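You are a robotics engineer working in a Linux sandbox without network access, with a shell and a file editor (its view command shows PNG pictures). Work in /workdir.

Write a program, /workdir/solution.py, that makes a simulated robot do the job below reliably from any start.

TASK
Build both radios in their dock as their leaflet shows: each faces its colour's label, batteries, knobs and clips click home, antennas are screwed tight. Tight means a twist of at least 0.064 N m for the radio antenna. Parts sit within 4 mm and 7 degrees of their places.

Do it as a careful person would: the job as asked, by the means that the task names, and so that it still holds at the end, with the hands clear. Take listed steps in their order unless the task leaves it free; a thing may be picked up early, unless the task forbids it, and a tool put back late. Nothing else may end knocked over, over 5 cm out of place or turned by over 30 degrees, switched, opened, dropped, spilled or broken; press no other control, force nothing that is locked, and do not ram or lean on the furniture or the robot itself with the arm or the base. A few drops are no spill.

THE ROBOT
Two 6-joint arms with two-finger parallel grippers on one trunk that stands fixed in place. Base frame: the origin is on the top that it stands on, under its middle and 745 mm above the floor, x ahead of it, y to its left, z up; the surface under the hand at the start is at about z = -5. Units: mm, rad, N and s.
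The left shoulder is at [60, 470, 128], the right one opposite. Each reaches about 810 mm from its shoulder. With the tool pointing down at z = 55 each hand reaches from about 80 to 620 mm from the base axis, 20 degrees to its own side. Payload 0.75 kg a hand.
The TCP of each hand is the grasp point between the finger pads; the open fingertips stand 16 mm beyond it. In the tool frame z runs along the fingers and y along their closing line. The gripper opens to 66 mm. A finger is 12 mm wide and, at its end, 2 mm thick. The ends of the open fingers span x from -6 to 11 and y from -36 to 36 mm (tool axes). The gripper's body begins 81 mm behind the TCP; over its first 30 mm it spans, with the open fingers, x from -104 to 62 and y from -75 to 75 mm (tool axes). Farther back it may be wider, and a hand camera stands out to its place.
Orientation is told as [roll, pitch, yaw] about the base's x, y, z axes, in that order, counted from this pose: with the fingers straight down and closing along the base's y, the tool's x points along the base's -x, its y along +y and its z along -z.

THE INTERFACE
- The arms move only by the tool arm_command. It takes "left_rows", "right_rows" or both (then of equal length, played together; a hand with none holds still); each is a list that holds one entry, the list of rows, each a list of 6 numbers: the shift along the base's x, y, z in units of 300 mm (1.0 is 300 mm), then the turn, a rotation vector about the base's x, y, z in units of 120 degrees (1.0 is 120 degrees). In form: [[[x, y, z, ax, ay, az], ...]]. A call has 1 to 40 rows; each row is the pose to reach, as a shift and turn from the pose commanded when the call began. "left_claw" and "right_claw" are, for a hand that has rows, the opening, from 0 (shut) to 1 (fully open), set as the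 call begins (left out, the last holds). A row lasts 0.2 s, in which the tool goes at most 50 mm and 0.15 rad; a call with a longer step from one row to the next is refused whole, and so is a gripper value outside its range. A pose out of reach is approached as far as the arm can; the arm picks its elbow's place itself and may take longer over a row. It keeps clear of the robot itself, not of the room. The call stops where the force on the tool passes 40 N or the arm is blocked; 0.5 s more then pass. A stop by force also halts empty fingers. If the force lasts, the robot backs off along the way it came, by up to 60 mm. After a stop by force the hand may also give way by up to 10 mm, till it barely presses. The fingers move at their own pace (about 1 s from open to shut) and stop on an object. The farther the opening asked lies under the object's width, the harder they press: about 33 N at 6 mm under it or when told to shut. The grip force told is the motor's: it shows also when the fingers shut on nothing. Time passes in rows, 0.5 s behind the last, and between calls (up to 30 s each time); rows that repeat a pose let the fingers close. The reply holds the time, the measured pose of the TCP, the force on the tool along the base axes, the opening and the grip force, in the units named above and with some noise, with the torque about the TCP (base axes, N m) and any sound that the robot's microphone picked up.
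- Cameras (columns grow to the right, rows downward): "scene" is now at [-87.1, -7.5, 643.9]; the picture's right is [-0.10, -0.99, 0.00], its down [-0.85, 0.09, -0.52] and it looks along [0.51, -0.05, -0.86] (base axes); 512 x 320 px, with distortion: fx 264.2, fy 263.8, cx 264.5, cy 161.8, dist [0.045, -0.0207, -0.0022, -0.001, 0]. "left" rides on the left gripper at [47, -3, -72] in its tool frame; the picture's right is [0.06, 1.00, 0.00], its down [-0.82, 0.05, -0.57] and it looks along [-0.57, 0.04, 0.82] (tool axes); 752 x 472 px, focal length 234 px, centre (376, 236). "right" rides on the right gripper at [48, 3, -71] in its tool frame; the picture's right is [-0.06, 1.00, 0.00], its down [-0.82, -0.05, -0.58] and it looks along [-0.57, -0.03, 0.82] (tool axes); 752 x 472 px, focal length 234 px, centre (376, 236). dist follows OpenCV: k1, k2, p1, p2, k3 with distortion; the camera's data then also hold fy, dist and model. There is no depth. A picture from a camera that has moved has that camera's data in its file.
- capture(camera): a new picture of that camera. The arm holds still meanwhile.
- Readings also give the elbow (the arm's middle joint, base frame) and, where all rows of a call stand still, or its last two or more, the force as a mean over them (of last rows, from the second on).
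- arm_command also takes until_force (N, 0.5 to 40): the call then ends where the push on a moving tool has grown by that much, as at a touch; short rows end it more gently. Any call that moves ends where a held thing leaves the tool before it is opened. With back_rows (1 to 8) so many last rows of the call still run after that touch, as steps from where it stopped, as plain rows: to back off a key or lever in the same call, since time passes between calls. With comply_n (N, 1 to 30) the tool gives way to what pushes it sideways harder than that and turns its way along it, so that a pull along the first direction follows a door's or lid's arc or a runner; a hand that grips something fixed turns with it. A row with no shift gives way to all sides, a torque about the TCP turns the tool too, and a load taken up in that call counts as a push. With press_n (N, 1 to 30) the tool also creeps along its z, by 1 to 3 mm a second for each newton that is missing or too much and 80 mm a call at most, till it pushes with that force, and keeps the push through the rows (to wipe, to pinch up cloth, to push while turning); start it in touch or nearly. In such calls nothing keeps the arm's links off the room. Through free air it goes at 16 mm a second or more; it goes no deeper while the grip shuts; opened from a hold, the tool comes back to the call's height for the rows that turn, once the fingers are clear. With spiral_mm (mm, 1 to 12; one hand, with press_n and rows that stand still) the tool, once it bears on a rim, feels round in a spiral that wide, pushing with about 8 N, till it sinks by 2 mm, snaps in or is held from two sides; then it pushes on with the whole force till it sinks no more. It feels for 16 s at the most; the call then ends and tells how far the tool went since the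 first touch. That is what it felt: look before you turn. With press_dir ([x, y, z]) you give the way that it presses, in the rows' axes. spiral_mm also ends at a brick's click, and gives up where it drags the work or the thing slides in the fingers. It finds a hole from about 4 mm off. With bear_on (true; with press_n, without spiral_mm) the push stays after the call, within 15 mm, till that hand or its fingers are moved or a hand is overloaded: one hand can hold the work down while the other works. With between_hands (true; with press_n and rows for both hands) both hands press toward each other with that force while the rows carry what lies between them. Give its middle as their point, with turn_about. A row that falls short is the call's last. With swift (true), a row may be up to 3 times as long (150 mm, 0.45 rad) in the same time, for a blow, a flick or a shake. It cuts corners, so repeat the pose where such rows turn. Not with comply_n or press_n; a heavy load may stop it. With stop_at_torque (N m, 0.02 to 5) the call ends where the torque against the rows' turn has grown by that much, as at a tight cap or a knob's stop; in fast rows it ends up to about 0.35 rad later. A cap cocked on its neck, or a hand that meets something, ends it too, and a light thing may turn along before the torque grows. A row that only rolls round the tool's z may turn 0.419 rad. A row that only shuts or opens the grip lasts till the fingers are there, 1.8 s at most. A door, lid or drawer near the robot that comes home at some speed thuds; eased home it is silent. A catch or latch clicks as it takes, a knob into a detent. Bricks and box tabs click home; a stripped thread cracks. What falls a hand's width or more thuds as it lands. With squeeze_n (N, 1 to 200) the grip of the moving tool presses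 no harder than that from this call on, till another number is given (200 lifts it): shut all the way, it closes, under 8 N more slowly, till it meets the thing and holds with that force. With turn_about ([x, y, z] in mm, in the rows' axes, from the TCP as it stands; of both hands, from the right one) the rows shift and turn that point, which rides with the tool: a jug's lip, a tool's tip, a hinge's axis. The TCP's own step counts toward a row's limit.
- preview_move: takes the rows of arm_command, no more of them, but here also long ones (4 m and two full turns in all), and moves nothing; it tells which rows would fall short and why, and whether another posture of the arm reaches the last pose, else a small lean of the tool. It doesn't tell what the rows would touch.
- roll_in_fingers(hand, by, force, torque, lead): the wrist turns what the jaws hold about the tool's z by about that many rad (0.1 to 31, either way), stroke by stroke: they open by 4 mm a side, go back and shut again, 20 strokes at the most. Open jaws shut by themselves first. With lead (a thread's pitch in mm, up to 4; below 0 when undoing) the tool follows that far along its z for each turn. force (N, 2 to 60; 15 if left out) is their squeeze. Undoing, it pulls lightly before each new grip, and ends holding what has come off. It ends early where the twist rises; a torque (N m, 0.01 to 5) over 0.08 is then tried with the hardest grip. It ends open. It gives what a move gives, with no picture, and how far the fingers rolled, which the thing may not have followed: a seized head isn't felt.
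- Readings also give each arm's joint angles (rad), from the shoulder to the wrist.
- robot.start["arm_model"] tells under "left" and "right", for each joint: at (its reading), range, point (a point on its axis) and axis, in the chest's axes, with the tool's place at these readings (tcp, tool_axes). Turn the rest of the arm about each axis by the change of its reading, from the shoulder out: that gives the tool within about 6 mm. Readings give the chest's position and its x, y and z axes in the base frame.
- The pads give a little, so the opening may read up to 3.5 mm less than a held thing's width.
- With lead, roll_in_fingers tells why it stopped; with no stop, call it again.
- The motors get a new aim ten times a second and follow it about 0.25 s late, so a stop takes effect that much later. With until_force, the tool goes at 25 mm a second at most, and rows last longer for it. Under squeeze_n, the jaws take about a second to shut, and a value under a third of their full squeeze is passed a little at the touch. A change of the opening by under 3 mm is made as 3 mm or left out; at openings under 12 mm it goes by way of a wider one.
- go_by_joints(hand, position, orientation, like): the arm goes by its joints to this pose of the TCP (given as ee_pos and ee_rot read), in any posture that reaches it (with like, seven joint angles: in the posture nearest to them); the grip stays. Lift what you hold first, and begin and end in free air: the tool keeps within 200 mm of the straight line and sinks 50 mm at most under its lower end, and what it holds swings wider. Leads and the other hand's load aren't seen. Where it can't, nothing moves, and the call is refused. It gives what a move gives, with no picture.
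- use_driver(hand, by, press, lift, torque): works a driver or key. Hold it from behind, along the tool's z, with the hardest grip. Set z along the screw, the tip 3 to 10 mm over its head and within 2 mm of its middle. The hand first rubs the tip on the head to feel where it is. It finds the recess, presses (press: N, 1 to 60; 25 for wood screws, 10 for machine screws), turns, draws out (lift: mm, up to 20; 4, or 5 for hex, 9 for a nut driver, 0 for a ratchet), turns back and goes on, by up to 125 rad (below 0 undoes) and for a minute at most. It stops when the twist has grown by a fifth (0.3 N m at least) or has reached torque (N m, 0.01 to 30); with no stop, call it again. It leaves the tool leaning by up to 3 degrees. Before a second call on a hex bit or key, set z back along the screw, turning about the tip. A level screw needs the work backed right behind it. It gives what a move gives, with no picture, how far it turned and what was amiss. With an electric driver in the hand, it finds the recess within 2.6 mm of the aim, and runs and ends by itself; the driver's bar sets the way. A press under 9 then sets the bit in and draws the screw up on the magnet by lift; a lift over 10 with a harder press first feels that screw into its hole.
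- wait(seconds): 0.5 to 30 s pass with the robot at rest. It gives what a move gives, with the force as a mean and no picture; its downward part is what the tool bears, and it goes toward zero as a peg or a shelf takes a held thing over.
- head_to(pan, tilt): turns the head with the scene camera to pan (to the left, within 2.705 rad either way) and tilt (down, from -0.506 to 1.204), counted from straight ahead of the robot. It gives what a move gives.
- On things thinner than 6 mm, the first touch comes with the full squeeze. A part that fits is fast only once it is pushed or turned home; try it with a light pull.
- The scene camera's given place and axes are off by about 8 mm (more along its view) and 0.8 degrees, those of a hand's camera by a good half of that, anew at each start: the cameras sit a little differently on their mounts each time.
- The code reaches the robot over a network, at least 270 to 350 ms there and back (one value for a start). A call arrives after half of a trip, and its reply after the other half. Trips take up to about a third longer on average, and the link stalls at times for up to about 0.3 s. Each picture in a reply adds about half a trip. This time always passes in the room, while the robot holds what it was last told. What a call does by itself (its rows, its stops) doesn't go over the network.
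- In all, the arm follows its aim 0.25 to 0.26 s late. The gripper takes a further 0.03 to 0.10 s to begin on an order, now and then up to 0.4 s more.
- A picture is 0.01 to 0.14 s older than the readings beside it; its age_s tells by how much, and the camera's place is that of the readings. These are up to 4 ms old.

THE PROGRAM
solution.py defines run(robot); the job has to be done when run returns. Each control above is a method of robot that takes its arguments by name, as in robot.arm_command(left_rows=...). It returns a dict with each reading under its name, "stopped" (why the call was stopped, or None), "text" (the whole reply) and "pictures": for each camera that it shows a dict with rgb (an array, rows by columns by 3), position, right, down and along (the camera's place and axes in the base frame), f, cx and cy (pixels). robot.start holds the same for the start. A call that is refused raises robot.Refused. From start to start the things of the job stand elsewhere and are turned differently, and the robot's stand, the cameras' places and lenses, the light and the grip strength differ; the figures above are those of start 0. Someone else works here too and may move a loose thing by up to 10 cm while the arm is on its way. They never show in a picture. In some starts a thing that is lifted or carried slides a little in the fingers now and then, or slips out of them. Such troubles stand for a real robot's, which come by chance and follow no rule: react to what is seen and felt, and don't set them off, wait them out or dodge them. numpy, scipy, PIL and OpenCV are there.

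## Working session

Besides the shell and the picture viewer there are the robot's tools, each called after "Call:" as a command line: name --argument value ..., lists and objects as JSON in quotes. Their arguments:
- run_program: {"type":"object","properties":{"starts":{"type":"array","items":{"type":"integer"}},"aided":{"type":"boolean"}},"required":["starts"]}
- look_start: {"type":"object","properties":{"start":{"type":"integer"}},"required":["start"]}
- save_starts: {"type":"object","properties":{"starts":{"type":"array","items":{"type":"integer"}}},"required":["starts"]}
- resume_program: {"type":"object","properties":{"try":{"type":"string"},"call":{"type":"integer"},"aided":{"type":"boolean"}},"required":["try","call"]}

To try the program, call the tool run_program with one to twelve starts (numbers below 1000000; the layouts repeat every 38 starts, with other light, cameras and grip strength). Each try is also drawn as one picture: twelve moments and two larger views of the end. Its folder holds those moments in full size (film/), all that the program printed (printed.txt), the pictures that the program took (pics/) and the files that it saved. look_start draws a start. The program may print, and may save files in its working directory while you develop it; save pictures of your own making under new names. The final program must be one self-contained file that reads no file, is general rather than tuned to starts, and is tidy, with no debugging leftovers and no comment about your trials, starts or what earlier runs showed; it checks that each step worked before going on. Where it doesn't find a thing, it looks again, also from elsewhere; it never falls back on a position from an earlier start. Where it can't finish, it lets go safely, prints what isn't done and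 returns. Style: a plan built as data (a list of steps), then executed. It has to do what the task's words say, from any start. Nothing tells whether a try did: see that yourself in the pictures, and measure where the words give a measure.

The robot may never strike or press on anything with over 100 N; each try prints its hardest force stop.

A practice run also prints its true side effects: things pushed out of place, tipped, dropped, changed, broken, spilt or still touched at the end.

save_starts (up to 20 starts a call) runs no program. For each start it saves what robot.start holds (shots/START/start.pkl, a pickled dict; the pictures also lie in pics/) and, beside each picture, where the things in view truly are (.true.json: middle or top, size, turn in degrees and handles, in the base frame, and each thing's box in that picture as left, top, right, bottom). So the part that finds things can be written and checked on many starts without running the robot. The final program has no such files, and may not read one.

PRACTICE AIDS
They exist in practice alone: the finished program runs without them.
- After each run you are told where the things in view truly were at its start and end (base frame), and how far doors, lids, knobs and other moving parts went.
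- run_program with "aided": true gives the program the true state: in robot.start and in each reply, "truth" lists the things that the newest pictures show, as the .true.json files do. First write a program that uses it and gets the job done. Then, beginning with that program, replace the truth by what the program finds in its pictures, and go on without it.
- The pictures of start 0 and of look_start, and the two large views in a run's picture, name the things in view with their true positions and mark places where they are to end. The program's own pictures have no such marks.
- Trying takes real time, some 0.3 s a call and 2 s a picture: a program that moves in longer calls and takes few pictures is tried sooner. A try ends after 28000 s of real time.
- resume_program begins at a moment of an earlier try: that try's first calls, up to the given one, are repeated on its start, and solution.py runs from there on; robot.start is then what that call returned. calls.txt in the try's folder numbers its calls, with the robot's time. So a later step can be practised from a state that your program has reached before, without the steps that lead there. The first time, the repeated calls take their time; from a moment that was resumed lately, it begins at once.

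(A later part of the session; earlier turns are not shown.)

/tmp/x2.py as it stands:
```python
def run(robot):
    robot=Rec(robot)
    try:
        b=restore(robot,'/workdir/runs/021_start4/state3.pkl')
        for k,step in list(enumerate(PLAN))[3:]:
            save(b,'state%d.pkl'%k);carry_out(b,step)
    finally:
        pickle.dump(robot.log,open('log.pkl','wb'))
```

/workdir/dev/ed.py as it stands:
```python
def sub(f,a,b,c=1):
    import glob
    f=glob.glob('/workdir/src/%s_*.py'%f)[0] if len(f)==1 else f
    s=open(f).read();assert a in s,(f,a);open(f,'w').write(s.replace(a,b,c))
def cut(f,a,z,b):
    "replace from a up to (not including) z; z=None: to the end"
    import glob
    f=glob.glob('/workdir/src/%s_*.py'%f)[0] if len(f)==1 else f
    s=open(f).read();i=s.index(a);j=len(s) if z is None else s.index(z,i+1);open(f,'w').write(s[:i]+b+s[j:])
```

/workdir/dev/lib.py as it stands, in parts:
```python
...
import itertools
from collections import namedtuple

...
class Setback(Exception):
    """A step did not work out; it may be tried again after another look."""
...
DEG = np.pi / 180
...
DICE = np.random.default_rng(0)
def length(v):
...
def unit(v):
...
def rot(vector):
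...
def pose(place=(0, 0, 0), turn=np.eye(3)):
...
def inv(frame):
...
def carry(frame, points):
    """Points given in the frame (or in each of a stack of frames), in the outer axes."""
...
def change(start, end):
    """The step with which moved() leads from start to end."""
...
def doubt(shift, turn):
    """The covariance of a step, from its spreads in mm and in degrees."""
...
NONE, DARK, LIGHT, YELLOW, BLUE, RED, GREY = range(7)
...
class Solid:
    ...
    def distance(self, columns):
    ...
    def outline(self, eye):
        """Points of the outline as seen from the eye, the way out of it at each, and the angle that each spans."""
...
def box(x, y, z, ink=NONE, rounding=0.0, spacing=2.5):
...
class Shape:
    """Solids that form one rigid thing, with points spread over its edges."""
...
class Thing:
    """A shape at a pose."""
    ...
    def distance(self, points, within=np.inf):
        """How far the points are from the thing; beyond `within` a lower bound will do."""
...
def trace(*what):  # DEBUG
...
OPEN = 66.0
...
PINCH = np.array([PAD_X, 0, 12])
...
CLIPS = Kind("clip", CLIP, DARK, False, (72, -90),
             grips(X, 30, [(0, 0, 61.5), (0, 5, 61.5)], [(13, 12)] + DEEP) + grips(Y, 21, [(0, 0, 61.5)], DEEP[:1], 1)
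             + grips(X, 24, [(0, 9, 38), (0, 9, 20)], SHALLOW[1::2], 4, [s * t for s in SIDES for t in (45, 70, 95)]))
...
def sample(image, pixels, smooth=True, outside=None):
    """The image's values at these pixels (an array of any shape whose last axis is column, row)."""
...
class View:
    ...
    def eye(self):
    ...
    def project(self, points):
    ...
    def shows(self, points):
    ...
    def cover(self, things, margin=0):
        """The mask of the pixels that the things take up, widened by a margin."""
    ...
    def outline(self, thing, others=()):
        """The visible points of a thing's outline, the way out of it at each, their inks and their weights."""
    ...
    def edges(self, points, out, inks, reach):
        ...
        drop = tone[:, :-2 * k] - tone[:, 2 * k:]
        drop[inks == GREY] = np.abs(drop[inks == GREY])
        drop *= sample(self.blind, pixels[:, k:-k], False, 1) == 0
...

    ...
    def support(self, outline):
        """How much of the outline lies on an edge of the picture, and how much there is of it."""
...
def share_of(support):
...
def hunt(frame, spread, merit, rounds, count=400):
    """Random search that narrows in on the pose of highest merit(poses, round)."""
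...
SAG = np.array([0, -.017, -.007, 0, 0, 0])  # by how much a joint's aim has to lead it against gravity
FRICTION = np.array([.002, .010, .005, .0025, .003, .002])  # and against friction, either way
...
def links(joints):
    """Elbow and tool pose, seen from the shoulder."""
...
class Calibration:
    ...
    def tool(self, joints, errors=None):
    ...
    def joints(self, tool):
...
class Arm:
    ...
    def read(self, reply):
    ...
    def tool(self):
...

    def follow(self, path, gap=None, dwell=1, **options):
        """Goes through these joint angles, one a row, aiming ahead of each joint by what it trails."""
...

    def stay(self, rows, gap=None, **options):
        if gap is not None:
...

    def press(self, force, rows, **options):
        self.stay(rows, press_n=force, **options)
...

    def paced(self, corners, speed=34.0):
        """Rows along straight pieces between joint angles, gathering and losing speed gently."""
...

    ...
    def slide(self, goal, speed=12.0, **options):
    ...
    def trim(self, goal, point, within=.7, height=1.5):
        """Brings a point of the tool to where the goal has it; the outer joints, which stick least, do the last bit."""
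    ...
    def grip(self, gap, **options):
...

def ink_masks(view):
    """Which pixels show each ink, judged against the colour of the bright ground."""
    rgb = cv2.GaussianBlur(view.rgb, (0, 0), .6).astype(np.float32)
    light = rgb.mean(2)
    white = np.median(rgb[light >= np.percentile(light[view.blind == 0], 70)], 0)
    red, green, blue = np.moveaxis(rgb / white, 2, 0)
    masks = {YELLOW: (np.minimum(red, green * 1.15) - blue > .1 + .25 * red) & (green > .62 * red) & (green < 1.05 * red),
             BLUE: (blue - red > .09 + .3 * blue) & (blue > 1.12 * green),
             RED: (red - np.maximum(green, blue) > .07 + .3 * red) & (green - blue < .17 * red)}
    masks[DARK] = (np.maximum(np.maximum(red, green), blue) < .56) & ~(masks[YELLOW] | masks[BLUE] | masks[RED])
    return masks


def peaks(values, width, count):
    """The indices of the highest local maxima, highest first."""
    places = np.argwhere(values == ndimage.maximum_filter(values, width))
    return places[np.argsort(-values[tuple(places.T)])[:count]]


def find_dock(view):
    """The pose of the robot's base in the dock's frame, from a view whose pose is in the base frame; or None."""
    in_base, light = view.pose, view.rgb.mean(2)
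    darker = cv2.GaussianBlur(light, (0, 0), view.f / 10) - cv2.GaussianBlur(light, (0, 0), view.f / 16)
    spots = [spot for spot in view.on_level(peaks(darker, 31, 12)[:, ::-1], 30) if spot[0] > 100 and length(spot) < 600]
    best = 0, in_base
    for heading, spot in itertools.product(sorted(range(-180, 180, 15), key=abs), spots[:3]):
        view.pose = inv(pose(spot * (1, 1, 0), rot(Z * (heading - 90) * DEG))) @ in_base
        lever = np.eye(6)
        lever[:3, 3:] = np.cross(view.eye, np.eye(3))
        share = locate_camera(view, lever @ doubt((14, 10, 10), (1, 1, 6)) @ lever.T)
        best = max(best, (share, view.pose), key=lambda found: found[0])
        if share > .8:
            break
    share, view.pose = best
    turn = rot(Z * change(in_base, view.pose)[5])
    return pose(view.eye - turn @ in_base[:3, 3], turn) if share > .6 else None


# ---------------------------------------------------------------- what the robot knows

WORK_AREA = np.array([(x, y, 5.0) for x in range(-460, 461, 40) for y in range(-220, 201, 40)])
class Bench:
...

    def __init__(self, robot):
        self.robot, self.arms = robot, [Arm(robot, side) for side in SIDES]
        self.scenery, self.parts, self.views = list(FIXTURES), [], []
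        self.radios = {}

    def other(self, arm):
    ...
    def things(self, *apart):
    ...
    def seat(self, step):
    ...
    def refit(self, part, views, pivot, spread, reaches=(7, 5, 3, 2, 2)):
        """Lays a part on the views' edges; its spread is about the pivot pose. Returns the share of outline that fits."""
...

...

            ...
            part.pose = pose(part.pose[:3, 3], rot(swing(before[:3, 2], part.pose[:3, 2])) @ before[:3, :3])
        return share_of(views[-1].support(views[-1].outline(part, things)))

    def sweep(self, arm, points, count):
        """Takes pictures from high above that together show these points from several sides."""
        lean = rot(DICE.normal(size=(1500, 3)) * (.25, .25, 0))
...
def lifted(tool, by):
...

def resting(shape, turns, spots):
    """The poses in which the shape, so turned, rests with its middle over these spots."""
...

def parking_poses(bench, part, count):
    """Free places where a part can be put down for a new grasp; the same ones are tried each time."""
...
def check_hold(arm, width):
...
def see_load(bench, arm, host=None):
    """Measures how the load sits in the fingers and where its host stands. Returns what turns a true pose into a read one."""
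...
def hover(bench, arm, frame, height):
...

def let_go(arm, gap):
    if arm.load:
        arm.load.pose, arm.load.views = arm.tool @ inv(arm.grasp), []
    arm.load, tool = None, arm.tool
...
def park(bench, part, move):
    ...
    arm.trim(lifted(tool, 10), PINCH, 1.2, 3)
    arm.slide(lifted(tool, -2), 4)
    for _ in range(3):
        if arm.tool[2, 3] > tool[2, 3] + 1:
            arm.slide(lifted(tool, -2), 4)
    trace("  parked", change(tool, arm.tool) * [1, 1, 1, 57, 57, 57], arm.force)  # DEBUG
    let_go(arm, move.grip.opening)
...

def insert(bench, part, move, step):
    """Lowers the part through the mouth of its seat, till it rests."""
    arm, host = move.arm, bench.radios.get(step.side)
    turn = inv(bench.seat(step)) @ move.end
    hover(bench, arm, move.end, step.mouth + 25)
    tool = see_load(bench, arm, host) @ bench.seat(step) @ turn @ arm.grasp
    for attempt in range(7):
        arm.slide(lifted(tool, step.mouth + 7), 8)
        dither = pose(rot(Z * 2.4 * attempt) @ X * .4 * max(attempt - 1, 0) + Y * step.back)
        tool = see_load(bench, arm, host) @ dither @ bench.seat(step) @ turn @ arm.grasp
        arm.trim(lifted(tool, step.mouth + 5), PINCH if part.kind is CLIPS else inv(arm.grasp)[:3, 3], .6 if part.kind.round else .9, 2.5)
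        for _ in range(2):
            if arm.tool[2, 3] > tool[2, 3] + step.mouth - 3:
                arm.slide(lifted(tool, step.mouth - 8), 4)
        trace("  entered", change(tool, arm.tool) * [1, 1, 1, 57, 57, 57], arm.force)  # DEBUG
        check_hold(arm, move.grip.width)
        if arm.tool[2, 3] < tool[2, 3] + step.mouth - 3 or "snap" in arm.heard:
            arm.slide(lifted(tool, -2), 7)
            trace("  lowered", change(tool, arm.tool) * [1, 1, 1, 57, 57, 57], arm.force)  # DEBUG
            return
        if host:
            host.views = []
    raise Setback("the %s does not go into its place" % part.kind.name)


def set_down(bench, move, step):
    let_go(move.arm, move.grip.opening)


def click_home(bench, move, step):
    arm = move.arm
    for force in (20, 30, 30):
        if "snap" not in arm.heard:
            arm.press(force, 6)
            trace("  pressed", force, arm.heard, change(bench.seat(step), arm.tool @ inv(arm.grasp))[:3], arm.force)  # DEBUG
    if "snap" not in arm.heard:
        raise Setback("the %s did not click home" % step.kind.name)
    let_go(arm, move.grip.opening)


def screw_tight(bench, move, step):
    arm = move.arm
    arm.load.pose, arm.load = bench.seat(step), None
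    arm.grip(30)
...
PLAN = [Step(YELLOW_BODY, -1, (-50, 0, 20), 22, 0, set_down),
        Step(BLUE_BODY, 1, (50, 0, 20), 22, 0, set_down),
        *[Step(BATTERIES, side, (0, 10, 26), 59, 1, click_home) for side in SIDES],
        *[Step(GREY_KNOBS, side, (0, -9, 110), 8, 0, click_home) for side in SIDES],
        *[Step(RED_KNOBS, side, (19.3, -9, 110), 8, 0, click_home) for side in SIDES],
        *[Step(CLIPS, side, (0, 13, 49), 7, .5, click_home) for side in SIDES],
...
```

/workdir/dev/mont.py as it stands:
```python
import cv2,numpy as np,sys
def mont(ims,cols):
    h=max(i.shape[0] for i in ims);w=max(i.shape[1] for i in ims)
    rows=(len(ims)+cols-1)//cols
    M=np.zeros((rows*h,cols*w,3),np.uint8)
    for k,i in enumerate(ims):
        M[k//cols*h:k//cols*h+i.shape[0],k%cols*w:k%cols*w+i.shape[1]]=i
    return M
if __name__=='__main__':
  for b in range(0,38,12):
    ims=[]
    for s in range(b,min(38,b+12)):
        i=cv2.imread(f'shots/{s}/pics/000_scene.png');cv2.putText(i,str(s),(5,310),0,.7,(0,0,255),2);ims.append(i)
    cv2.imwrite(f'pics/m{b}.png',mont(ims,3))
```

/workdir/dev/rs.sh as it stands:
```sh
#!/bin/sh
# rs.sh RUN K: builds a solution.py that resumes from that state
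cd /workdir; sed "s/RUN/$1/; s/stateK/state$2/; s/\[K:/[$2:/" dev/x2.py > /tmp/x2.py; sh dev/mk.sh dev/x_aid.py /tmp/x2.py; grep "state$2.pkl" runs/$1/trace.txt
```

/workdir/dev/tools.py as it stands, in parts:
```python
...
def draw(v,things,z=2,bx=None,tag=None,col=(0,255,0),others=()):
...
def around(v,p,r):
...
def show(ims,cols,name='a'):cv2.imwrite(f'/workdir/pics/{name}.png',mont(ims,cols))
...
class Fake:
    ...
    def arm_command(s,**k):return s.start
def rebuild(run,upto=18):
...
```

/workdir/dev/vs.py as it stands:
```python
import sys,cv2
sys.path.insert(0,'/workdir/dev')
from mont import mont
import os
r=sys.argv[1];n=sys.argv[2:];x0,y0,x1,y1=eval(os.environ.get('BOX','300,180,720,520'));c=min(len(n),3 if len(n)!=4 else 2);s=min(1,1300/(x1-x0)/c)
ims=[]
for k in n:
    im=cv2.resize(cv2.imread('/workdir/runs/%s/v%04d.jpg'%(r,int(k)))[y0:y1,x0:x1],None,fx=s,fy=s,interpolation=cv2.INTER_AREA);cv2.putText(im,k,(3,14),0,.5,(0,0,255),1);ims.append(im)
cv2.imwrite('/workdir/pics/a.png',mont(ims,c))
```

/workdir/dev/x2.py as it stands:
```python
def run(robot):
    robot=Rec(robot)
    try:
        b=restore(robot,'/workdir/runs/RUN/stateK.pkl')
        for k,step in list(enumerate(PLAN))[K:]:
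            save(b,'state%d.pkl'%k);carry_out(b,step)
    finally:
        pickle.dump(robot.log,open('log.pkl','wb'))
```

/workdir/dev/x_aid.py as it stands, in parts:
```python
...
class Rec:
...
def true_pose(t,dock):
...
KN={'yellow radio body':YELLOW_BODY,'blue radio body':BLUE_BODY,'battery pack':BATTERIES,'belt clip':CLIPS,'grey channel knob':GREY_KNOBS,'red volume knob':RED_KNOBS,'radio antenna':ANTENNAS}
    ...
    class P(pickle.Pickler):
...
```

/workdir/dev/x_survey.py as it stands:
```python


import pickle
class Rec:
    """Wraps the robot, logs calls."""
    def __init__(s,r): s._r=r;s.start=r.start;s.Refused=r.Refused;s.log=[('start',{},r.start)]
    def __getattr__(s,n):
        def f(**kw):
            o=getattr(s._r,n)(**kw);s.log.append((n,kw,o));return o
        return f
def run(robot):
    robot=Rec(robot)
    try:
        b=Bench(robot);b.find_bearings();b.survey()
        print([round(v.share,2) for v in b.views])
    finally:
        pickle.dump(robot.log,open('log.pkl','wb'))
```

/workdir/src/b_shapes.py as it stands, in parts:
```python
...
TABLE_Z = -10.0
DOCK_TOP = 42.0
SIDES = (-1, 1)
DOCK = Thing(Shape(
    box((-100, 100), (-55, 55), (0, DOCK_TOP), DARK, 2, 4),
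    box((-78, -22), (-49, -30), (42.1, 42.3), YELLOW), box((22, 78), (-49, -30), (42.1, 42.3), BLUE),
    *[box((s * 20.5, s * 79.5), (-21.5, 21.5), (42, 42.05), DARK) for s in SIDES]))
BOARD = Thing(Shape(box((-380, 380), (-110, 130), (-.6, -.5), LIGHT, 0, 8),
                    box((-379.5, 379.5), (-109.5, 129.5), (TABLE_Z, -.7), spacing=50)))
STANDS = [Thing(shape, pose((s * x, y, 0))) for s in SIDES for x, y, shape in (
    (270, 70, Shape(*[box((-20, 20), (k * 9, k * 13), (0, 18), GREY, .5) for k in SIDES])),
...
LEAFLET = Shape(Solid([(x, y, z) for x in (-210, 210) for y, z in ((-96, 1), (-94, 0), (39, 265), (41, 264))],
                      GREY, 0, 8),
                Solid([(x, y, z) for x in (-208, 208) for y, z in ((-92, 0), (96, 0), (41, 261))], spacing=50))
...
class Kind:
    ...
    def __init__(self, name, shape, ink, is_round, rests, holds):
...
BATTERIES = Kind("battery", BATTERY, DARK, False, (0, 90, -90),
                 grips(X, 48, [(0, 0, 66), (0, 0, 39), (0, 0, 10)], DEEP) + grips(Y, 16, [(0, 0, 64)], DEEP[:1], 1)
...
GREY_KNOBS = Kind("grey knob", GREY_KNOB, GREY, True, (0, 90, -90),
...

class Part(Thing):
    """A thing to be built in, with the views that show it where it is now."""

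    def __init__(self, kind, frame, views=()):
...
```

```bash
cd /workdir/dev; python - <<'E'
from ed import *
cut('d',"    def follow(","    def stay(",'''    def follow(self, path, gap=None, dwell=1, push=None, **options):
        """Goes through these joint angles, one a row, aiming ahead of each joint by what it trails.

        A move that is to end in touch has a push: so many newtons are to bear straight down at its end.
        """
        if gap is not None:
            options[self.name + "_claw"] = float(np.clip(gap / OPEN, 0, 1))
        steps = np.diff([self.joints, *path], axis=0)
        aims = path + SAG + FRICTION * np.sign(steps) * (np.abs(steps) > 5e-4)
        if push:
            levers = (links(path[-1])[1][2, 3] - links(path[-1] + 1e-3 * np.eye(6))[1][:, 2, 3]) / 1e-3
            aims += np.linspace(.5, 1, len(aims) + 1)[1:, None] * push * levers / STIFFNESS
        aims = np.vstack([aims] + [aims[-1]] * dwell)
        for batch in np.split(aims, range(40, len(aims), 40)):
            rows = change(links(self.joints + self.lead)[1], links(batch)[1]) / np.repeat([300, 120 * DEG], 3)
            reply = self.read(self.robot.arm_command(**{self.name + "_rows": [rows.tolist()]}, **options))
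            self.lead = np.clip(0 if reply["stopped"] else batch[-1] - self.joints, SAG - FRICTION, SAG + FRICTION)
            if reply["stopped"]:
                return reply
        sliding = np.abs(steps[-2:].sum(0)) > 2 * FRICTION + .005
        self.lead = np.where(sliding, aims[-1] - path[-1], self.lead) if push is None else aims[-1] - self.joints
        return reply

    def ease_off(self):
        self.follow([self.joints] * 2)

''')
cut('d',"    def press(","    def paced","")
sub('d',"DOWN =","STIFFNESS = np.array([43, 265, 227, 10, 37, 10]) * 1000.0  # N mm per rad\nDOWN =")
cut('i',"def insert(","def screw_tight",'''def insert(bench, part, move, step):
    """Lowers the part through the mouth of its seat. Returns the tool's pose for the part at home."""
    arm, host = move.arm, bench.radios.get(step.side)
    turn = inv(bench.seat(step)) @ move.end
    hover(bench, arm, move.end, step.mouth + 25)
    home = see_load(bench, arm, host) @ bench.seat(step) @ turn @ arm.grasp
    for attempt in range(14):
        aside = pose(rot(Z * 2.4 * attempt) @ X * .2 * max(attempt - 2, 0) + Y * step.back)
        arm.slide(aside @ lifted(home, step.mouth + 6), 8)
        if attempt % 3 == 0:
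            home = see_load(bench, arm, host) @ bench.seat(step) @ turn @ arm.grasp
        arm.trim(aside @ lifted(home, step.mouth + 5), PINCH if part.kind is CLIPS else inv(arm.grasp)[:3, 3], .9, 3)
        for depth in (7, 9):
            arm.slide(aside @ lifted(home, step.mouth - depth), 4, push=0)
            trace("  entered", carry(arm.tool, PINCH) - carry(home, PINCH), arm.force)  # DEBUG
            check_hold(arm, move.grip.width)
            if arm.tool[2, 3] < home[2, 3] + step.mouth - 3 or "snap" in arm.heard:
                arm.slide(pose(-Y * step.back) @ home, 7, push=3)
                trace("  lowered", change(home, arm.tool) * [1, 1, 1, 57, 57, 57], arm.force)  # DEBUG
                return pose(-Y * step.back) @ home
        if host:
            host.views = []
    raise Setback("the %s does not go into its place" % part.kind.name)


def set_down(bench, move, step, home):
    let_go(move.arm, move.grip.opening)


def click_home(bench, move, step, home):
    arm = move.arm
    for force, aside in ((12, 0), (20, 0), (28, 0), (30, -2 * Y), (30, 2 * X), (30, -2 * X), (33, 2 * Y)):
        if "snap" not in arm.heard:
            arm.follow([arm.model.joints(pose(aside * np.ones(3)) @ home)] * 4, push=force)
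            trace("  pressed", force, arm.heard, change(home, arm.tool) * [1, 1, 1, 57, 57, 57], arm.force)  # DEBUG
    if "snap" not in arm.heard:
        raise Setback("the %s did not click home" % step.kind.name)
    let_go(arm, move.grip.opening)


''')
sub('i',"def screw_tight(bench, move, step):\n    arm = move.arm\n","def screw_tight(bench, move, step, home):\n    arm = move.arm\n    arm.ease_off()\n")
sub('i',"def let_go(arm, gap):\n","def let_go(arm, gap):\n    arm.ease_off()\n")
cut('i',"    arm.slide(lifted(tool, -2), 4)\n    for _","    trace(\"  parked",'''    for push in (2, 4, 6):
        if arm.tool[2, 3] > tool[2, 3] + 1.2:
            arm.slide(tool, 4, push=push)
''')
sub('j',"        insert(bench, part, move, step)\n        step.fasten(bench, move, step)","        step.fasten(bench, move, step, insert(bench, part, move, step))")
E
sh rs.sh 021_start4 3
```

```text
saved state3.pkl at call 129
```

Call:
resume_program --try "021_start4" --call 129 --aided true

```text
start 4: the program crashed; ended at 641 s after 168 calls; force stops 0; side effects: tw channel d is still touched; picture: runs/023_start4/film.png
truly, at the start (base frame, mm): yellow radio body middle [248.0, 362.0, 67.0], turned -161.0 degrees; blue radio body middle [158.0, -188.0, 67.0], turned 90.0 degrees; battery pack middle [259.0, 235.0, 16.0], turned 98.0 degrees; grey channel knob middle [331.0, 248.0, 16.0], turned 162.0 degrees; red volume knob middle [430.0, 290.0, 17.0], turned -135.0 degrees; belt clip middle [212.0, 297.0, 6.0], turned -86.0 degrees; radio antenna middle [388.0, 328.0, 51.0], turned -96.0 degrees; battery pack middle [162.0, -353.0, 16.0], turned -139.0 degrees; grey channel knob middle [151.0, -40.0, 6.0], turned -176.0 degrees; red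 volume knob middle [233.0, -132.0, 17.0], turned -122.0 degrees; belt clip middle [345.0, -221.0, 12.0], turned 112.0 degrees; radio antenna middle [320.0, -359.0, 51.0], turned -96.0 degrees; radio leaflet middle [534.0, -320.0, 131.0], turned -104.0 degrees
truly, at the end (base frame, mm): yellow radio body middle [291.0, 40.0, 87.0], turned -96.0 degrees; blue radio body middle [280.0, -59.0, 87.0], turned -96.0 degrees; battery pack middle [303.0, 39.0, 93.0], turned -95.0 degrees; grey channel knob middle [282.0, 36.0, 157.0], turned 176.0 degrees; red volume knob middle [430.0, 289.0, 17.0], turned -135.0 degrees; belt clip middle [212.0, 297.0, 6.0], turned -86.0 degrees; radio antenna middle [389.0, 328.0, 51.0], turned -96.0 degrees; battery pack middle [291.0, -60.0, 93.0], turned -96.0 degrees; grey channel knob middle [151.0, -40.0, 6.0], turned -176.0 degrees; red volume knob middle [233.0, -132.0, 17.0], turned -122.0 degrees; belt clip middle [345.0, -222.0, 12.0], turned 112.0 degrees; radio antenna middle [320.0, -359.0, 51.0], turned -96.0 degrees; twin radio dock middle [285.0, -9.0, 29.0], turned -96.0 degrees; white parts board middle [294.0, -10.0, 34.0], turned -96.0 degrees; sauce pump leaflet middle [619.0, 184.0, 131.0], turned -96.0 degrees; radio leaflet middle [534.0, -320.0, 131.0], turned -104.0 degrees
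Traceback (most recent call last):
  File "solution.py", line 1343, in run
    save(b,'state%d.pkl'%k);carry_out(b,step)
                            ~~~~~~~~~^^^^^^^^
  File "solution.py", line 1255, in carry_out
    step.fasten(bench, move, step, insert(bench, part, move, step))
                                   ~~~~~~^^^^^^^^^^^^^^^^^^^^^^^^^
  File "solution.py", line 1193, in insert
    raise Setback("the %s does not go into its place" % part.kind.name)
lib.Setback: the grey knob does not go into its place
```

```bash
cd /workdir; cat runs/023_start4/trace.txt | grep -v 'body [01]\.\|^trim' | cut -c1-150 | head -130
```

```text
saved state3.pkl at call 0
== battery 1 right 36.8 (174.9 -70.1 -0.6) (0 0 1) lean [52, 38] (48, 54, 3.0)
  #3 battery 0.90 true (381.3 -59.3 7.6) err (0.9 -0.1 0.1) tilt 90/90
  gripped 47.1 (0.1 0 0.1 0.2 0 0)
  #11 battery 0.95 moved (0.6 -0.1 -0.6 0.2 -0.2 0.2) true (180.9 -59.9 33.5) err (0.5 0.5 0.2) tilt 1/2
  parked (1.6 0.9 0.6 0.4 -0.1 0.6) (-1.3 -3.8 10.7)
== battery 1 right 12.64 last (0 0 1) lean [0, 1] (48, 60, 0.5)
  #20 battery 1.00 true (176.2 -70.4 -0.5) err (1 0.5 0) tilt 0/0
  gripped 47.1 (-0.1 0 -0.4 -0.3 -0.3 0)
  #31 battery 1.00 moved (0.8 0 -1 -0.6 -0.2 -0.3) true (47.9 17.8 127.5) err (0.3 -0.3 1) tilt 0/1
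  #33 battery 0.99 moved (0.1 -0.1 -0.2 -0.2 -0.2 -0.2) true (49.7 11 109.5) err (0 -0.5 0.9) tilt 0/1
  entered (-0.4 0.5 51.2) (4.5 7.8 1.6)
  lowered (1.5 1.3 11.4 0.9 1 0) (-0.9 -2.5 12.4)
  pressed 12  (1.2 2 6 1.2 0.9 0) (1.2 2.9 11.2)
  [37 arm_command] heard: snap
  pressed 20 snap (0.9 1.9 0.2 1.5 0.3 0) (2.3 4.9 13.8)
  #41 battery 0.83 true (50.5 10.2 46.5) err (-0.4 0.3 -0.2) tilt 1/1
saved state4.pkl at call 41
== grey knob -1 left 48.26 (-234.5 -4.5 7.3) (0.9 -0.5 0) lean [0, 0] (14.8, 26.8, 1.5)
  #44 grey knob 0.83 true (-249.2 18.7 7.5) err (-0.5 -0.1 0.1) tilt 90/90
  gripped 13.3 (0.5 0 -0.9 0 0.3 0)
  #51 grey knob 0.90 moved (-0.2 0 -0.3 0 0.4 0.1) true (-233.5 -1.9 44.5) err (0.5 -0.8 1) tilt 90/90
  parked (-0.5 -1 0.6 -0.2 -0.1 -0.3) (-0.3 -0.3 11.1)
== grey knob -1 left 29.98 (-175 -70 -0.4) (0 0 1) lean [30, 60] (14.8, 26.8, 1.5)
  #58 grey knob 0.77 true (-235.3 -4.2 7.5) err (0.2 -1.3 -0.2) tilt 90/90
  gripped 13.3 (0.5 0 -0.4 -0.1 -0.3 0)
  #66 grey knob 0.99 moved (0.1 -0.1 0.1 0.1 -0.5 -0.2) true (-173.6 -68.8 33.5) err (0 -0.3 0) tilt 179/0
  parked (-1.5 -1.6 0.6 -0.6 -0.3 0.6) (0.1 3.4 8.7)
== grey knob -1 left 8.58 last (0 0 1) lean [0, 1] (14.8, 26.8, 0.0)
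  #73 grey knob 0.27 true (-176.5 -71.1 -0.5) err (1.4 1 0.1) tilt 180/0
  gripped 13.7 (-0.7 0 0.1 0 -0.1 0)
  #83 grey knob 0.91 moved (-0.1 0 -2 0 0.4 0) true (-51.1 -8.5 160.5) err (1.5 -0.8 1.3) tilt 178/1
  #85 grey knob 0.96 moved (-0.1 -0.1 -0.3 -0.2 -1.2 0) true (-50.3 -8.4 142.5) err (1.2 -0.2 1.9) tilt 178/2
  entered (0.2 0.4 9.4) (3.2 -6 6.2)
  entered (0.3 0.5 9.4) (1.5 -3 15.1)
  entered (0 0.1 9.3) (-0.6 3.9 14.7)
  entered (0.1 0.2 9.3) (-0.3 0.5 18.9)
  entered (0.9 1.4 9.4) (0 1.2 10.2)
  entered (1.1 1.5 9.3) (0.6 -0.8 17.4)
  #103 grey knob 0.96 moved (-0.1 -0.1 -0.3 -0.1 -1.6 0) true (-50.5 -8.4 140.5) err (1 -0.2 2.3) tilt 178/2
  entered (2 0.6 9.8) (2.3 -4.3 9)
  entered (4.3 1.5 9.5) (0.3 -2 16.3)
  entered (1.2 0.7 9.8) (1 -1.6 13.1)
  entered (1.5 0.8 9.7) (-0.6 0.8 19)
  entered (2.2 1.3 9.7) (1.8 -3.2 10.4)
  entered (2.3 1.3 9.7) (0.6 0.8 11)
  #116 grey knob 0.95 moved (-0.1 -0.1 -1.2 -0.1 -6.3 0) true (-50.6 -6.3 143.6) err (1.9 -0.1 3.5) tilt 175/7
  entered (0.1 0.4 10.7) (2.4 -3.4 8.4)
  entered (0.3 0.6 10.7) (-0.6 1.7 12.1)
  entered (1.1 0.2 10.6) (0 -0.2 13.8)
  entered (1.8 0.9 10.7) (-1.4 2.1 12.6)
  entered (3.1 1.7 10.3) (0.4 0.1 14.9)
  entered (3.4 1.8 10.1) (-0.2 1.5 15.8)
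  #133 grey knob 0.87 moved (0 0 -0.4 0 -0.8 0) true (-50.4 -8.4 142.5) err (1.1 -0.2 2.5) tilt 178/2
  entered (-0.5 1.6 10.8) (1.5 -2.4 11.6)
  entered (-0.1 1.9 10.7) (-4.2 5.9 15.2)
  entered (2.3 -0.6 10.6) (0.3 1.2 16)
  entered (2.4 -0.6 10.6) (-0.5 0.3 17.8)
  entered (1.3 3.2 10.6) (2.2 -2.1 12.3)
  entered (1.7 3.4 10.5) (-1 0.8 18.8)
  #155 grey knob 0.99 moved (0.1 -0.1 -1.6 -0.1 -4.5 0) true (-53.2 -7.6 141.6) err (1.8 -0.7 4.9) tilt 179/6
  entered (-1.2 -0.8 12.1) (0.7 -0.3 12.6)
  entered (-1 -0.7 12.1) (0.8 -0.3 16.3)
  entered (3.8 -0.1 12.6) (1.1 -0.6 12.8)
  entered (5.1 0.4 11.9) (-2.8 4.8 14.9)
```

```bash
cd /workdir/dev; cat > t_a.py <<'E'
from tools import *
ims=[]
for run in ['012_start0','012_start5','021_start4']:
    b=rebuild(run)
    for t in b.truth:
        if 'grey' in t['name'] or ('red' in t['name'] and t['tilt']>5):
            c=carry(inv(b.D),t['centre']);vs=sorted([v for v in b.views if v.shows(c[None])[0]],key=lambda v:length(v.eye-c))
            print(run,t['name'],c,[int(length(v.eye-c)) for v in vs])
            ims+=[draw(v,[],3,around(v,c,20),int(length(v.eye-c))) for v in (vs*8)[:8]]
show(ims,8)
E
python t_a.py
```

```text
012_start0 grey channel knob [-251.45    4.91    6.5 ] [288, 296, 299, 342, 346, 370, 406, 434, 706]
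012_start0 grey channel knob [  52.15 -170.44   -3.5 ] [293, 333, 359, 373, 399, 421, 428, 632]
012_start5 grey channel knob [-290.67  103.78    6.5 ] [260, 272, 279, 350, 381, 470]
012_start5 red volume knob [-143.55 -121.16   -3.5 ] [286, 293, 299, 357, 369, 372, 376, 389, 587]
012_start5 grey channel knob [352.94 -95.25   6.5 ] [272, 289, 320, 365, 438, 493, 765]
021_start4 grey channel knob [-259.95   21.16    7.5 ] [280, 300, 319, 329, 341, 371, 406, 707]
021_start4 grey channel knob [  44.38 -129.6    -2.5 ] [283, 292, 319, 381, 398, 425, 470, 625]
```

View /workdir/pics/a.png

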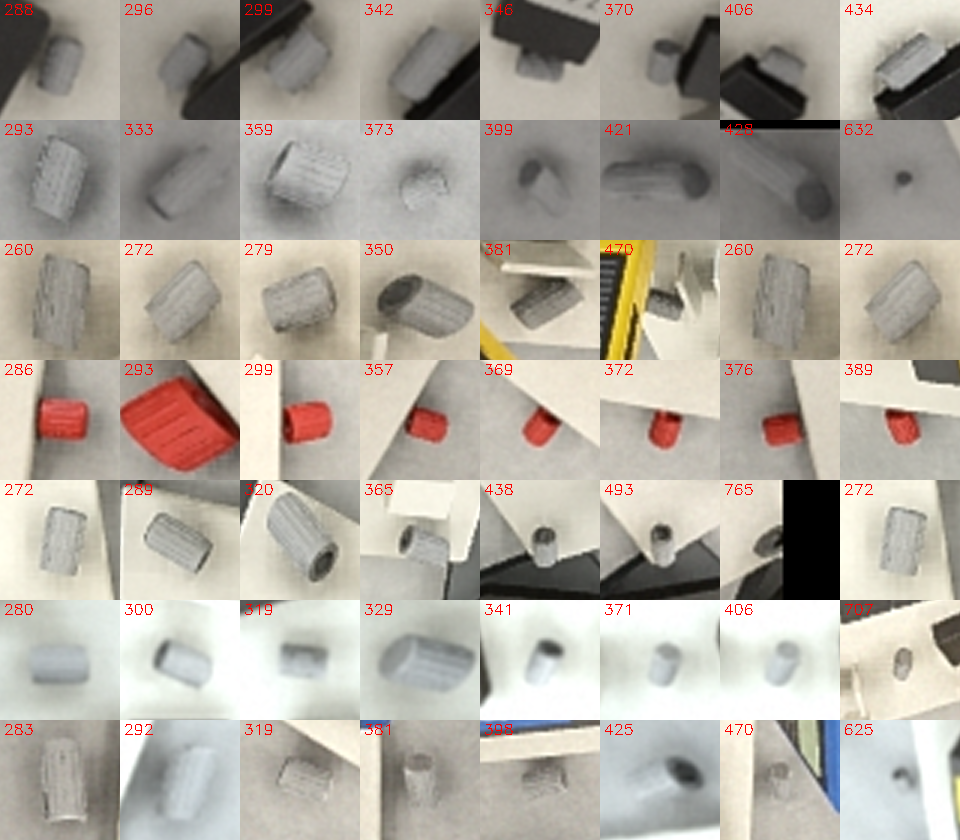

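```bash
cd /workdir/dev
python - <<'E'
from ed import *
cut('f',"def ink_masks","def peaks",'''def ink_masks(view):
    """Which pixels show each ink, judged against the colour of the bright ground."""
    rgb = cv2.GaussianBlur(view.rgb, (0, 0), .6).astype(np.float32)
    light = rgb.mean(2)
    white = np.median(rgb[light >= np.percentile(light[view.blind == 0], 70)], 0)
    red, green, blue = np.moveaxis(rgb / white, 2, 0)
    masks = {YELLOW: (np.minimum(red, green * 1.15) - blue > .1 + .25 * red) & (green > .62 * red) & (green < 1.05 * red),
             BLUE: (blue - red > .09 + .3 * blue) & (blue > 1.12 * green),
             RED: (red - np.maximum(green, blue) > .07 + .3 * red) & (green - blue < .17 * red)}
    coloured = masks[YELLOW] | masks[BLUE] | masks[RED]
    masks[DARK] = (np.maximum(np.maximum(red, green), blue) < .5) & ~coloured
    smooth = np.log(cv2.GaussianBlur(light, (0, 0), 1.2) + 10)
    slope = cv2.GaussianBlur(np.hypot(*np.gradient(smooth)), (0, 0), 1.0)
    busy = (slope > 2.6 * np.percentile(slope[(view.blind == 0) & (light < 245)], 25)).astype(np.uint8)
    masks[GREY] = (cv2.morphologyEx(busy, cv2.MORPH_CLOSE, np.ones((9, 9), np.uint8)) > 0) & ~coloured
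    return masks


def evidence(view, ink, known):
    """A picture that is 1 where the ink shows apart from the known things, 0 where it can't be told, else below 0."""
    masks = ink_masks(view)
    unknown = view.blind | view.cover([thing for thing in known if thing is not BOARD], 4 if ink == GREY else 2)
    if ink == GREY:
        unknown |= view.cover([BOARD_RIM], 3)
    shown = masks[ink] & ((unknown if ink in (DARK, GREY) else view.blind) == 0)
    if ink in (YELLOW, BLUE):
        shown, unknown = ndimage.binary_fill_holes(shown), unknown | masks[DARK]
    away = cv2.distanceTransform(((unknown == 0) & ~shown).astype(np.uint8), cv2.DIST_L2, 3)
    return shown - np.minimum(away, 6) / 3


def ground(points):
    """The points of the board or the table under these."""
    points = np.asarray(points) * (1, 1, 0)
    return points + Z * TABLE_Z * (BOARD.distance(points - 5 * Z) > 0)[..., None]


def resting(shape, turns, spots):
    """The poses in which the shape, so turned, rests with its middle over these spots."""
    lowest = (shape.points @ turns[..., 2, :, None])[..., 0].min(-1)
    return pose(spots - turns @ shape.middle * (1, 1, 0) - Z * lowest[..., None], turns)


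def likely_spots(clues, count):
    """The points above the table on which most views agree; clues are pairs of a view and its evidence."""
    grid = np.stack(np.meshgrid(np.arange(-560, 561, 4.0), np.arange(-320, 261, 4.0), [-3, 7, 25, 49], indexing="ij"), -1)
    votes = np.zeros((2,) + grid.shape[:3])
    for view, image in clues:
        vote = sample(image, view.project(grid), False, 0) * np.minimum(1, (330 / length(grid - view.eye)) ** 3)
        votes += vote, np.abs(vote)
    agreed = ndimage.gaussian_filter(np.maximum(votes[0] / (votes[1] + .7), 0), (1.5, 1.5, 0))
    return [grid[tuple(at)] for at in peaks(agreed, (9, 9, 7), count) if agreed[tuple(at)] > .12]


def likely_poses(kind, spot, clues):
    """Poses near the spot in which a part of this kind lies within its ink in the views, with their merits."""
    shape = kind.shape
    middle = pose(shape.middle)
    points = DICE.permutation(shape.points)[:90] - shape.middle

    def merit(frames, _=None):
        placed = carry(frames, points)
        return np.mean([sample(image, view.project(placed), True, 0).mean(1) for view, image in clues], 0)

    tilts = [X * t for t in (90, 0)] if kind.round else [X * t for t in (0, 80, 180, -90)] + [Y * 90, Y * -90]
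    found = []
    for tilt in tilts:
        turns = rot(Z * DICE.uniform(-np.pi, np.pi, (1200, 1))) @ rot(tilt * DEG)
        spots = ground(spot + DICE.normal(size=(1200, 3)) * shape.radius * .3) + Z * DOCK_TOP * (DOCK.distance(spot * (1, 1, 0) + Z) < 0)
        frames = resting(shape, turns, spots) @ middle
        merits = merit(frames)
        for _ in range(3):
            best = merits.argmax()
            found.append((merits[best], frames[best]))
            merits[length(change(frames[best], frames)[:, 3:]) < 50 * DEG] = -9
    found.sort(key=lambda one: -one[0])
    frames = np.array([hunt(frame, doubt(shape.radius * .1, 8), merit, range(6), 200) for _, frame in found[:4 if kind.round else 8]])
    return merit(frames), frames @ inv(middle)


def hole_on_top(knob):
    """Whether the views show the knob's dark hole at the end that is taken for its top; negative if at the other."""
    ring, vote = rot(Z * np.linspace(0, 2 * np.pi, 16, False)[:, None]) @ X, 0.0
    for view, (s, height) in itertools.product(knob.views, ((-1, 0), (1, knob.shape.high[2]))):
        inner, outer = (carry(knob.pose, ring * radius + Z * height) for radius in (1.5, 5.6))
        ray = view.eye - inner.mean(0)
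        facing = s * unit(ray) @ knob.pose[:3, 2]
        if facing > .25 and view.shows(outer).all():
            inside, around = (np.median(sample(view.rgb, view.project(points)).max(1)) + 5.0 for points in (inner, outer))
            vote += s * np.clip(.82 - inside / around, -.18, .18) * (facing * 300 / length(ray)) ** 2
    return vote


''')
sub('b',"STANDS =",'''BOARD_RIM = Thing(Shape(*[box((s * 379, s * 380), (-110, 130), (TABLE_Z, 0), spacing=50) for s in SIDES],
                        *[box((-380, 380), (y - .5, y + .5), (TABLE_Z, 0), spacing=50) for y in (-110, 130)]))
STANDS =''')
cut('h',"def resting","def parking_poses","")
sub('c',"        drop[inks == GREY] = np.abs(drop[inks == GREY])","        drop[inks == GREY] = 1.8 * np.abs(drop[inks == GREY])")
cut('g',"        return share_of(views[-1]","\n    def sweep",'''        return self.share(part, views)

    def share(self, part, views):
        return share_of(sum(view.support(view.outline(part, self.things())) for view in views))

    def identify(self, kind, spot, clues):
        """The best guess at a part of this kind near the spot, and its score from 0 to 1."""
        clues = [clue for clue in clues if clue[0].shows(spot)]
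        clues = sorted(clues, key=lambda clue: length(clue[0].eye - spot) + 200 * (sample(clue[1], clue[0].project(spot)) == 0))[:6]
        views, best = [view for view, _ in clues], (0, None)
        merits, frames = likely_poses(kind, spot, clues)
        for merit, frame in zip(merits, frames):
            if merit > max(.15, merits.max() - .2):
                part = Part(kind, frame, views)
                share = self.refit(part, views, pose(part.middle), doubt(3, 6), (4, 3, 3, 2, 2))
                best = max(best, (share, part), key=lambda guess: guess[0])
        if best[1] and kind is BATTERIES:
            for axis, frame in itertools.product((X, Y, Z), [best[1].pose]):
                part = Part(kind, frame, views)
                part.flip(axis)
                best = max(best, (self.refit(part, views, pose(part.middle), doubt(1, 2), (3, 2)), part), key=lambda guess: guess[0])
        return best

    def missing(self):
        wanted = Counter(self.needed)
        wanted.subtract(part.kind for part in self.loose())
        return [kind for kind, count in wanted.items() if count > 0]

    def loose(self):
        return [part for part in self.parts if part not in self.radios.values()]

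    def detect(self, views):
        """Looks for the missing parts in these views."""
        for ink in (YELLOW, BLUE, RED, DARK, GREY):
            if not any(kind.ink == ink for kind in self.missing()):
                continue
            clues = [(view, evidence(view, ink, self.things())) for view in views]
            for spot in likely_spots(clues, 30):
                kinds = [kind for kind in self.missing() if kind.ink == ink]
                if kinds and all(thing.distance(spot) > 5 for thing in self.things(BOARD)):
                    guesses = [self.identify(kind, spot, clues) for kind in kinds]
                    score, part = max(guesses, key=lambda guess: guess[0])
                    trace("  spot", spot, [(kind.name, round(float(g[0]), 2)) for kind, g in zip(kinds, guesses)])  # DEBUG
                    if score > .55:
                        self.parts.append(part)
                        part.score = score  # DEBUG
                        if part.kind in KNOBS and hole_on_top(part) > 0:
                            part.flip(X)
''')
sub('g',"        self.radios = {}\n","        self.radios, self.needed = {}, list(needed)\n")
sub('g',"    def __init__(self, robot):","    def __init__(self, robot, needed=()):")
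sub('a',"import namedtuple","import Counter, namedtuple")
sub('b',"\n\nclass Part","KNOBS = GREY_KNOBS, RED_KNOBS\n\n\nclass Part")
open('../src/b_shapes.py','a').write('''
    def flip(self, axis):
        self.pose = self.pose @ pose(self.shape.middle, rot(axis * np.pi)) @ pose(-self.shape.middle)
''')
open('t_det.py','w').write('''from tools import *
import os
lib.trace=(lambda *a:print(*a)) if os.environ.get('V') else (lambda *a:0)
for run in sys.argv[1:]:
    b=rebuild(run);b.needed=[s.kind for s in PLAN];t0=time.time()
    if os.environ.get('TL'):b.scenery[-2:]=[Thing(LEAFLET,true_pose(t,b.D)) for t in b.truth if 'leaf' in t['name']]
    b.detect(b.views);o=[]
    for p in b.parts:
        T=[t for t in b.truth if KN.get(t['name']) is p.kind];t=min(T,key=lambda t:length(carry(inv(b.D),t['centre'])-p.middle));P=true_pose(t,b.D)
        e=length(carry(inv(b.D),t['centre'])-p.middle);a=np.degrees(np.arccos(abs(P[:3,2]@p.pose[:3,2])*.99999)) if p.kind.round else length(change(P,p.pose)[3:])/DEG
        o.append('%s %.2f'%(p.kind.name[:2],p.score)+(' h%.2f'%-hole_on_top(p) if p.kind in KNOBS else '')+(' !e%.0f a%.0f'%(e,a) if e>2.5 or a>6 else ''))
    print(run[4:],'|'.join(o),'MISSING'*bool(b.missing()),*[k.name for k in b.missing()],'%ds'%(time.time()-t0),flush=True)
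''')
E
sh mk.sh dev/x_survey.py; export OMP_NUM_THREADS=1 OPENBLAS_NUM_THREADS=1; V=1 TL=1 python t_det.py 012_start0; TL=1 python t_det.py 012_start5 021_start4
```

```text
  spot [-12. 148.  25.] [('yellow body', 0.19)]
  spot [240. 212.  49.] [('yellow body', 0.16)]
  spot [-176.  212.   49.] [('yellow body', 0.0)]
  spot [-204.  208.   49.] [('yellow body', 0.0)]
  spot [408. -56.  25.] [('blue body', 0.32)]
  spot [412. 212.  25.] [('blue body', 0.24)]
  spot [548. 108.  49.] [('blue body', 0.24)]
  spot [520.  24.  49.] [('blue body', 0.2)]
  spot [536. 144.  49.] [('blue body', 0.32)]
  spot [532. -56.  49.] [('blue body', 0.43)]
  spot [-368.   32.    7.] [('red knob', 0.82)]
  spot [264. 124.   7.] [('red knob', 0.77)]
  spot [-104.  132.    7.] [('battery', 0.27), ('clip', 0.4), ('antenna', 0.13)]
  spot [-272.   16.    7.] [('battery', 0.98), ('clip', 0.47), ('antenna', 0.22)]
  spot [  4. 184.  49.] [('battery', 0.31), ('clip', 0.31), ('antenna', 0.34)]
  spot [264.   4.   7.] [('battery', 0.21), ('clip', 0.38), ('antenna', 0.15)]
  spot [264. -28.   7.] [('battery', 0.23), ('clip', 0.97), ('antenna', 0.16)]
  spot [340.  16.   7.] [('battery', 0.97), ('clip', 0.37), ('antenna', 0.21)]
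  spot [392.  -8.   7.] [('clip', 0.39), ('antenna', 0.33)]
  spot [-52. 200.   7.] [('clip', 0.26), ('antenna', 0.23)]
  spot [  -8. -320.   49.] [('clip', 0.34), ('antenna', 0.19)]
  spot [-132. -320.   49.] [('clip', 0.27), ('antenna', 0.22)]
  spot [ -64. -320.   49.] [('clip', 0.28), ('antenna', 0.24)]
  spot [552. -40.  49.] [('clip', 0.38), ('antenna', 0.13)]
  spot [560.  88.  25.] [('clip', 0.45), ('antenna', 0.39)]
  spot [-88. 188.  49.] [('clip', 0.21), ('antenna', 0.16)]
  spot [-172. -320.   49.] [('clip', 0.21), ('antenna', 0.28)]
  spot [344.  72.  49.] [('clip', 0.47), ('antenna', 0.48)]
  spot [-32. 132.   7.] [('clip', 0.21), ('antenna', 0.0)]
  spot [524.  88.  49.] [('clip', 0.55), ('antenna', 0.58)]
  spot [272.  72.  -3.] [('clip', 0.12), ('antenna', 0.0)]
  spot [-228. -304.   49.] [('clip', 0.32), ('antenna', 0.26)]
  spot [-496. -300.   49.] [('clip', 0.0), ('antenna', 0.3)]
  spot [528. 132.  49.] [('clip', 0.31), ('antenna', 0.19)]
  spot [-272.   72.   -3.] [('clip', 0.48), ('antenna', 0.35)]
  spot [ 56. 196.  -3.] [('clip', 0.25), ('antenna', 0.22)]
  spot [ 12. 136.  -3.] [('clip', 0.41), ('antenna', 0.21)]
  spot [-516.  244.   49.] [('clip', 0.27), ('antenna', 0.25)]
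  spot [560. 140.  25.] [('clip', 0.45), ('antenna', 0.4)]
  spot [348. -20.  49.] [('clip', 0.36), ('antenna', 0.35)]
  spot [-84.  84.   7.] [('grey knob', 0.24)]
  spot [  52. -168.   -3.] [('grey knob', 0.6)]
  spot [-96. 148.   7.] [('grey knob', 0.34)]
  spot [268.  36.  -3.] [('grey knob', 0.25)]
  spot [-116.  152.   -3.] [('grey knob', 0.4)]
  spot [-244.    4.   -3.] [('grey knob', 0.38)]
  spot [  8. 204.  25.] [('grey knob', 0.54)]
  spot [  4. 184.  49.] [('grey knob', 0.54)]
  spot [-72. 200.  -3.] [('grey knob', 0.2)]
  spot [-16.  92.  -3.] [('grey knob', 0.06)]
  spot [ 52. -96.  -3.] [('grey knob', 0.05)]
  spot [-252.   40.   -3.] [('grey knob', 0.37)]
  spot [-348.   72.   49.] [('grey knob', 0.22)]
  spot [-344.    0.   -3.] [('grey knob', 0.24)]
  spot [-300.  -24.   -3.] [('grey knob', 0.28)]
  spot [-60. -92.  -3.] [('grey knob', 0.1)]
  spot [428.  24.   7.] [('grey knob', 0.44)]
  spot [ 32. 144.   7.] [('grey knob', 0.37)]
  spot [248. -16.  -3.] [('grey knob', 0.4)]
  spot [-324.  192.   -3.] [('grey knob', 0.31)]
  spot [396. -96.  -3.] [('grey knob', 0.4)]
  spot [-304.  192.   -3.] [('grey knob', 0.29)]
  spot [-352.  196.   -3.] [('grey knob', 0.19)]
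  spot [-260.  200.   -3.] [('grey knob', 0.21)]
  spot [-264.  100.   -3.] [('grey knob', 0.16)]
  spot [-116.   36.   -3.] [('grey knob', 0.22)]
  spot [352. 196.  -3.] [('grey knob', 0.28)]
  spot [320.  -4.  -3.] [('grey knob', 0.33)]
  spot [-216.  144.   -3.] [('grey knob', 0.26)]
  spot [396. -16.   7.] [('grey knob', 0.48)]
start0 re 0.82 h0.51 !e3 a22|re 0.77 h0.63 !e2 a19|ba 0.98|cl 0.97|ba 0.97|an 0.58 !e222 a58|gr 0.60 h0.03 !e5 a9 MISSING yellow body blue body grey knob clip antenna 47s
start5 re 0.96 h0.03|re 0.81 h1.01 !e1 a13|ba 0.69 !e2 a170|cl 0.72 !e2 a11|ba 0.56 !e4 a178|an 0.77|an 0.77 !e286 a87|cl 0.63 !e489 a81|gr 0.55 h0.05 !e5 a38 MISSING yellow body blue body grey knob 37s
start4 re 0.84 h0.57 !e1 a16|re 0.79 h0.79 !e2 a17|cl 0.61 !e69 a178|ba 0.97|cl 0.79 !e1 a11|an 0.87|an 0.85|ba 0.56 !e363 a141|gr 0.60 h0.63 !e5 a87 MISSING yellow body blue body grey knob 33s
```

```bash
cd /workdir/dev; cat > t_a.py <<'E'
from tools import *
b=rebuild(sys.argv[1]);b.scenery[-2:]=[Thing(LEAFLET,true_pose(t,b.D)) for t in b.truth if 'leaf' in t['name']]
ims=[]
for k in map(int,sys.argv[2:]):
    v=b.views[k];m=ink_masks(v);im=np.full(v.rgb.shape,255,np.uint8)
    for ink,c in ((GREY,(170,170,170)),(DARK,(0,0,0)),(YELLOW,(0,220,220)),(BLUE,(255,0,0)),(RED,(0,0,255))):im[m[ink]]=c
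    u=(v.blind|v.cover(b.things(BOARD),2))>0;im[u]=im[u]*.6+np.array([0,90,0])
    ims+=[cv2.resize(x,None,fx=.7,fy=.7,interpolation=cv2.INTER_AREA) for x in (v.rgb[...,::-1],im)]
show(ims,2)
E
python t_a.py 012_start0 1 5 13
```

```text
(no output)
```

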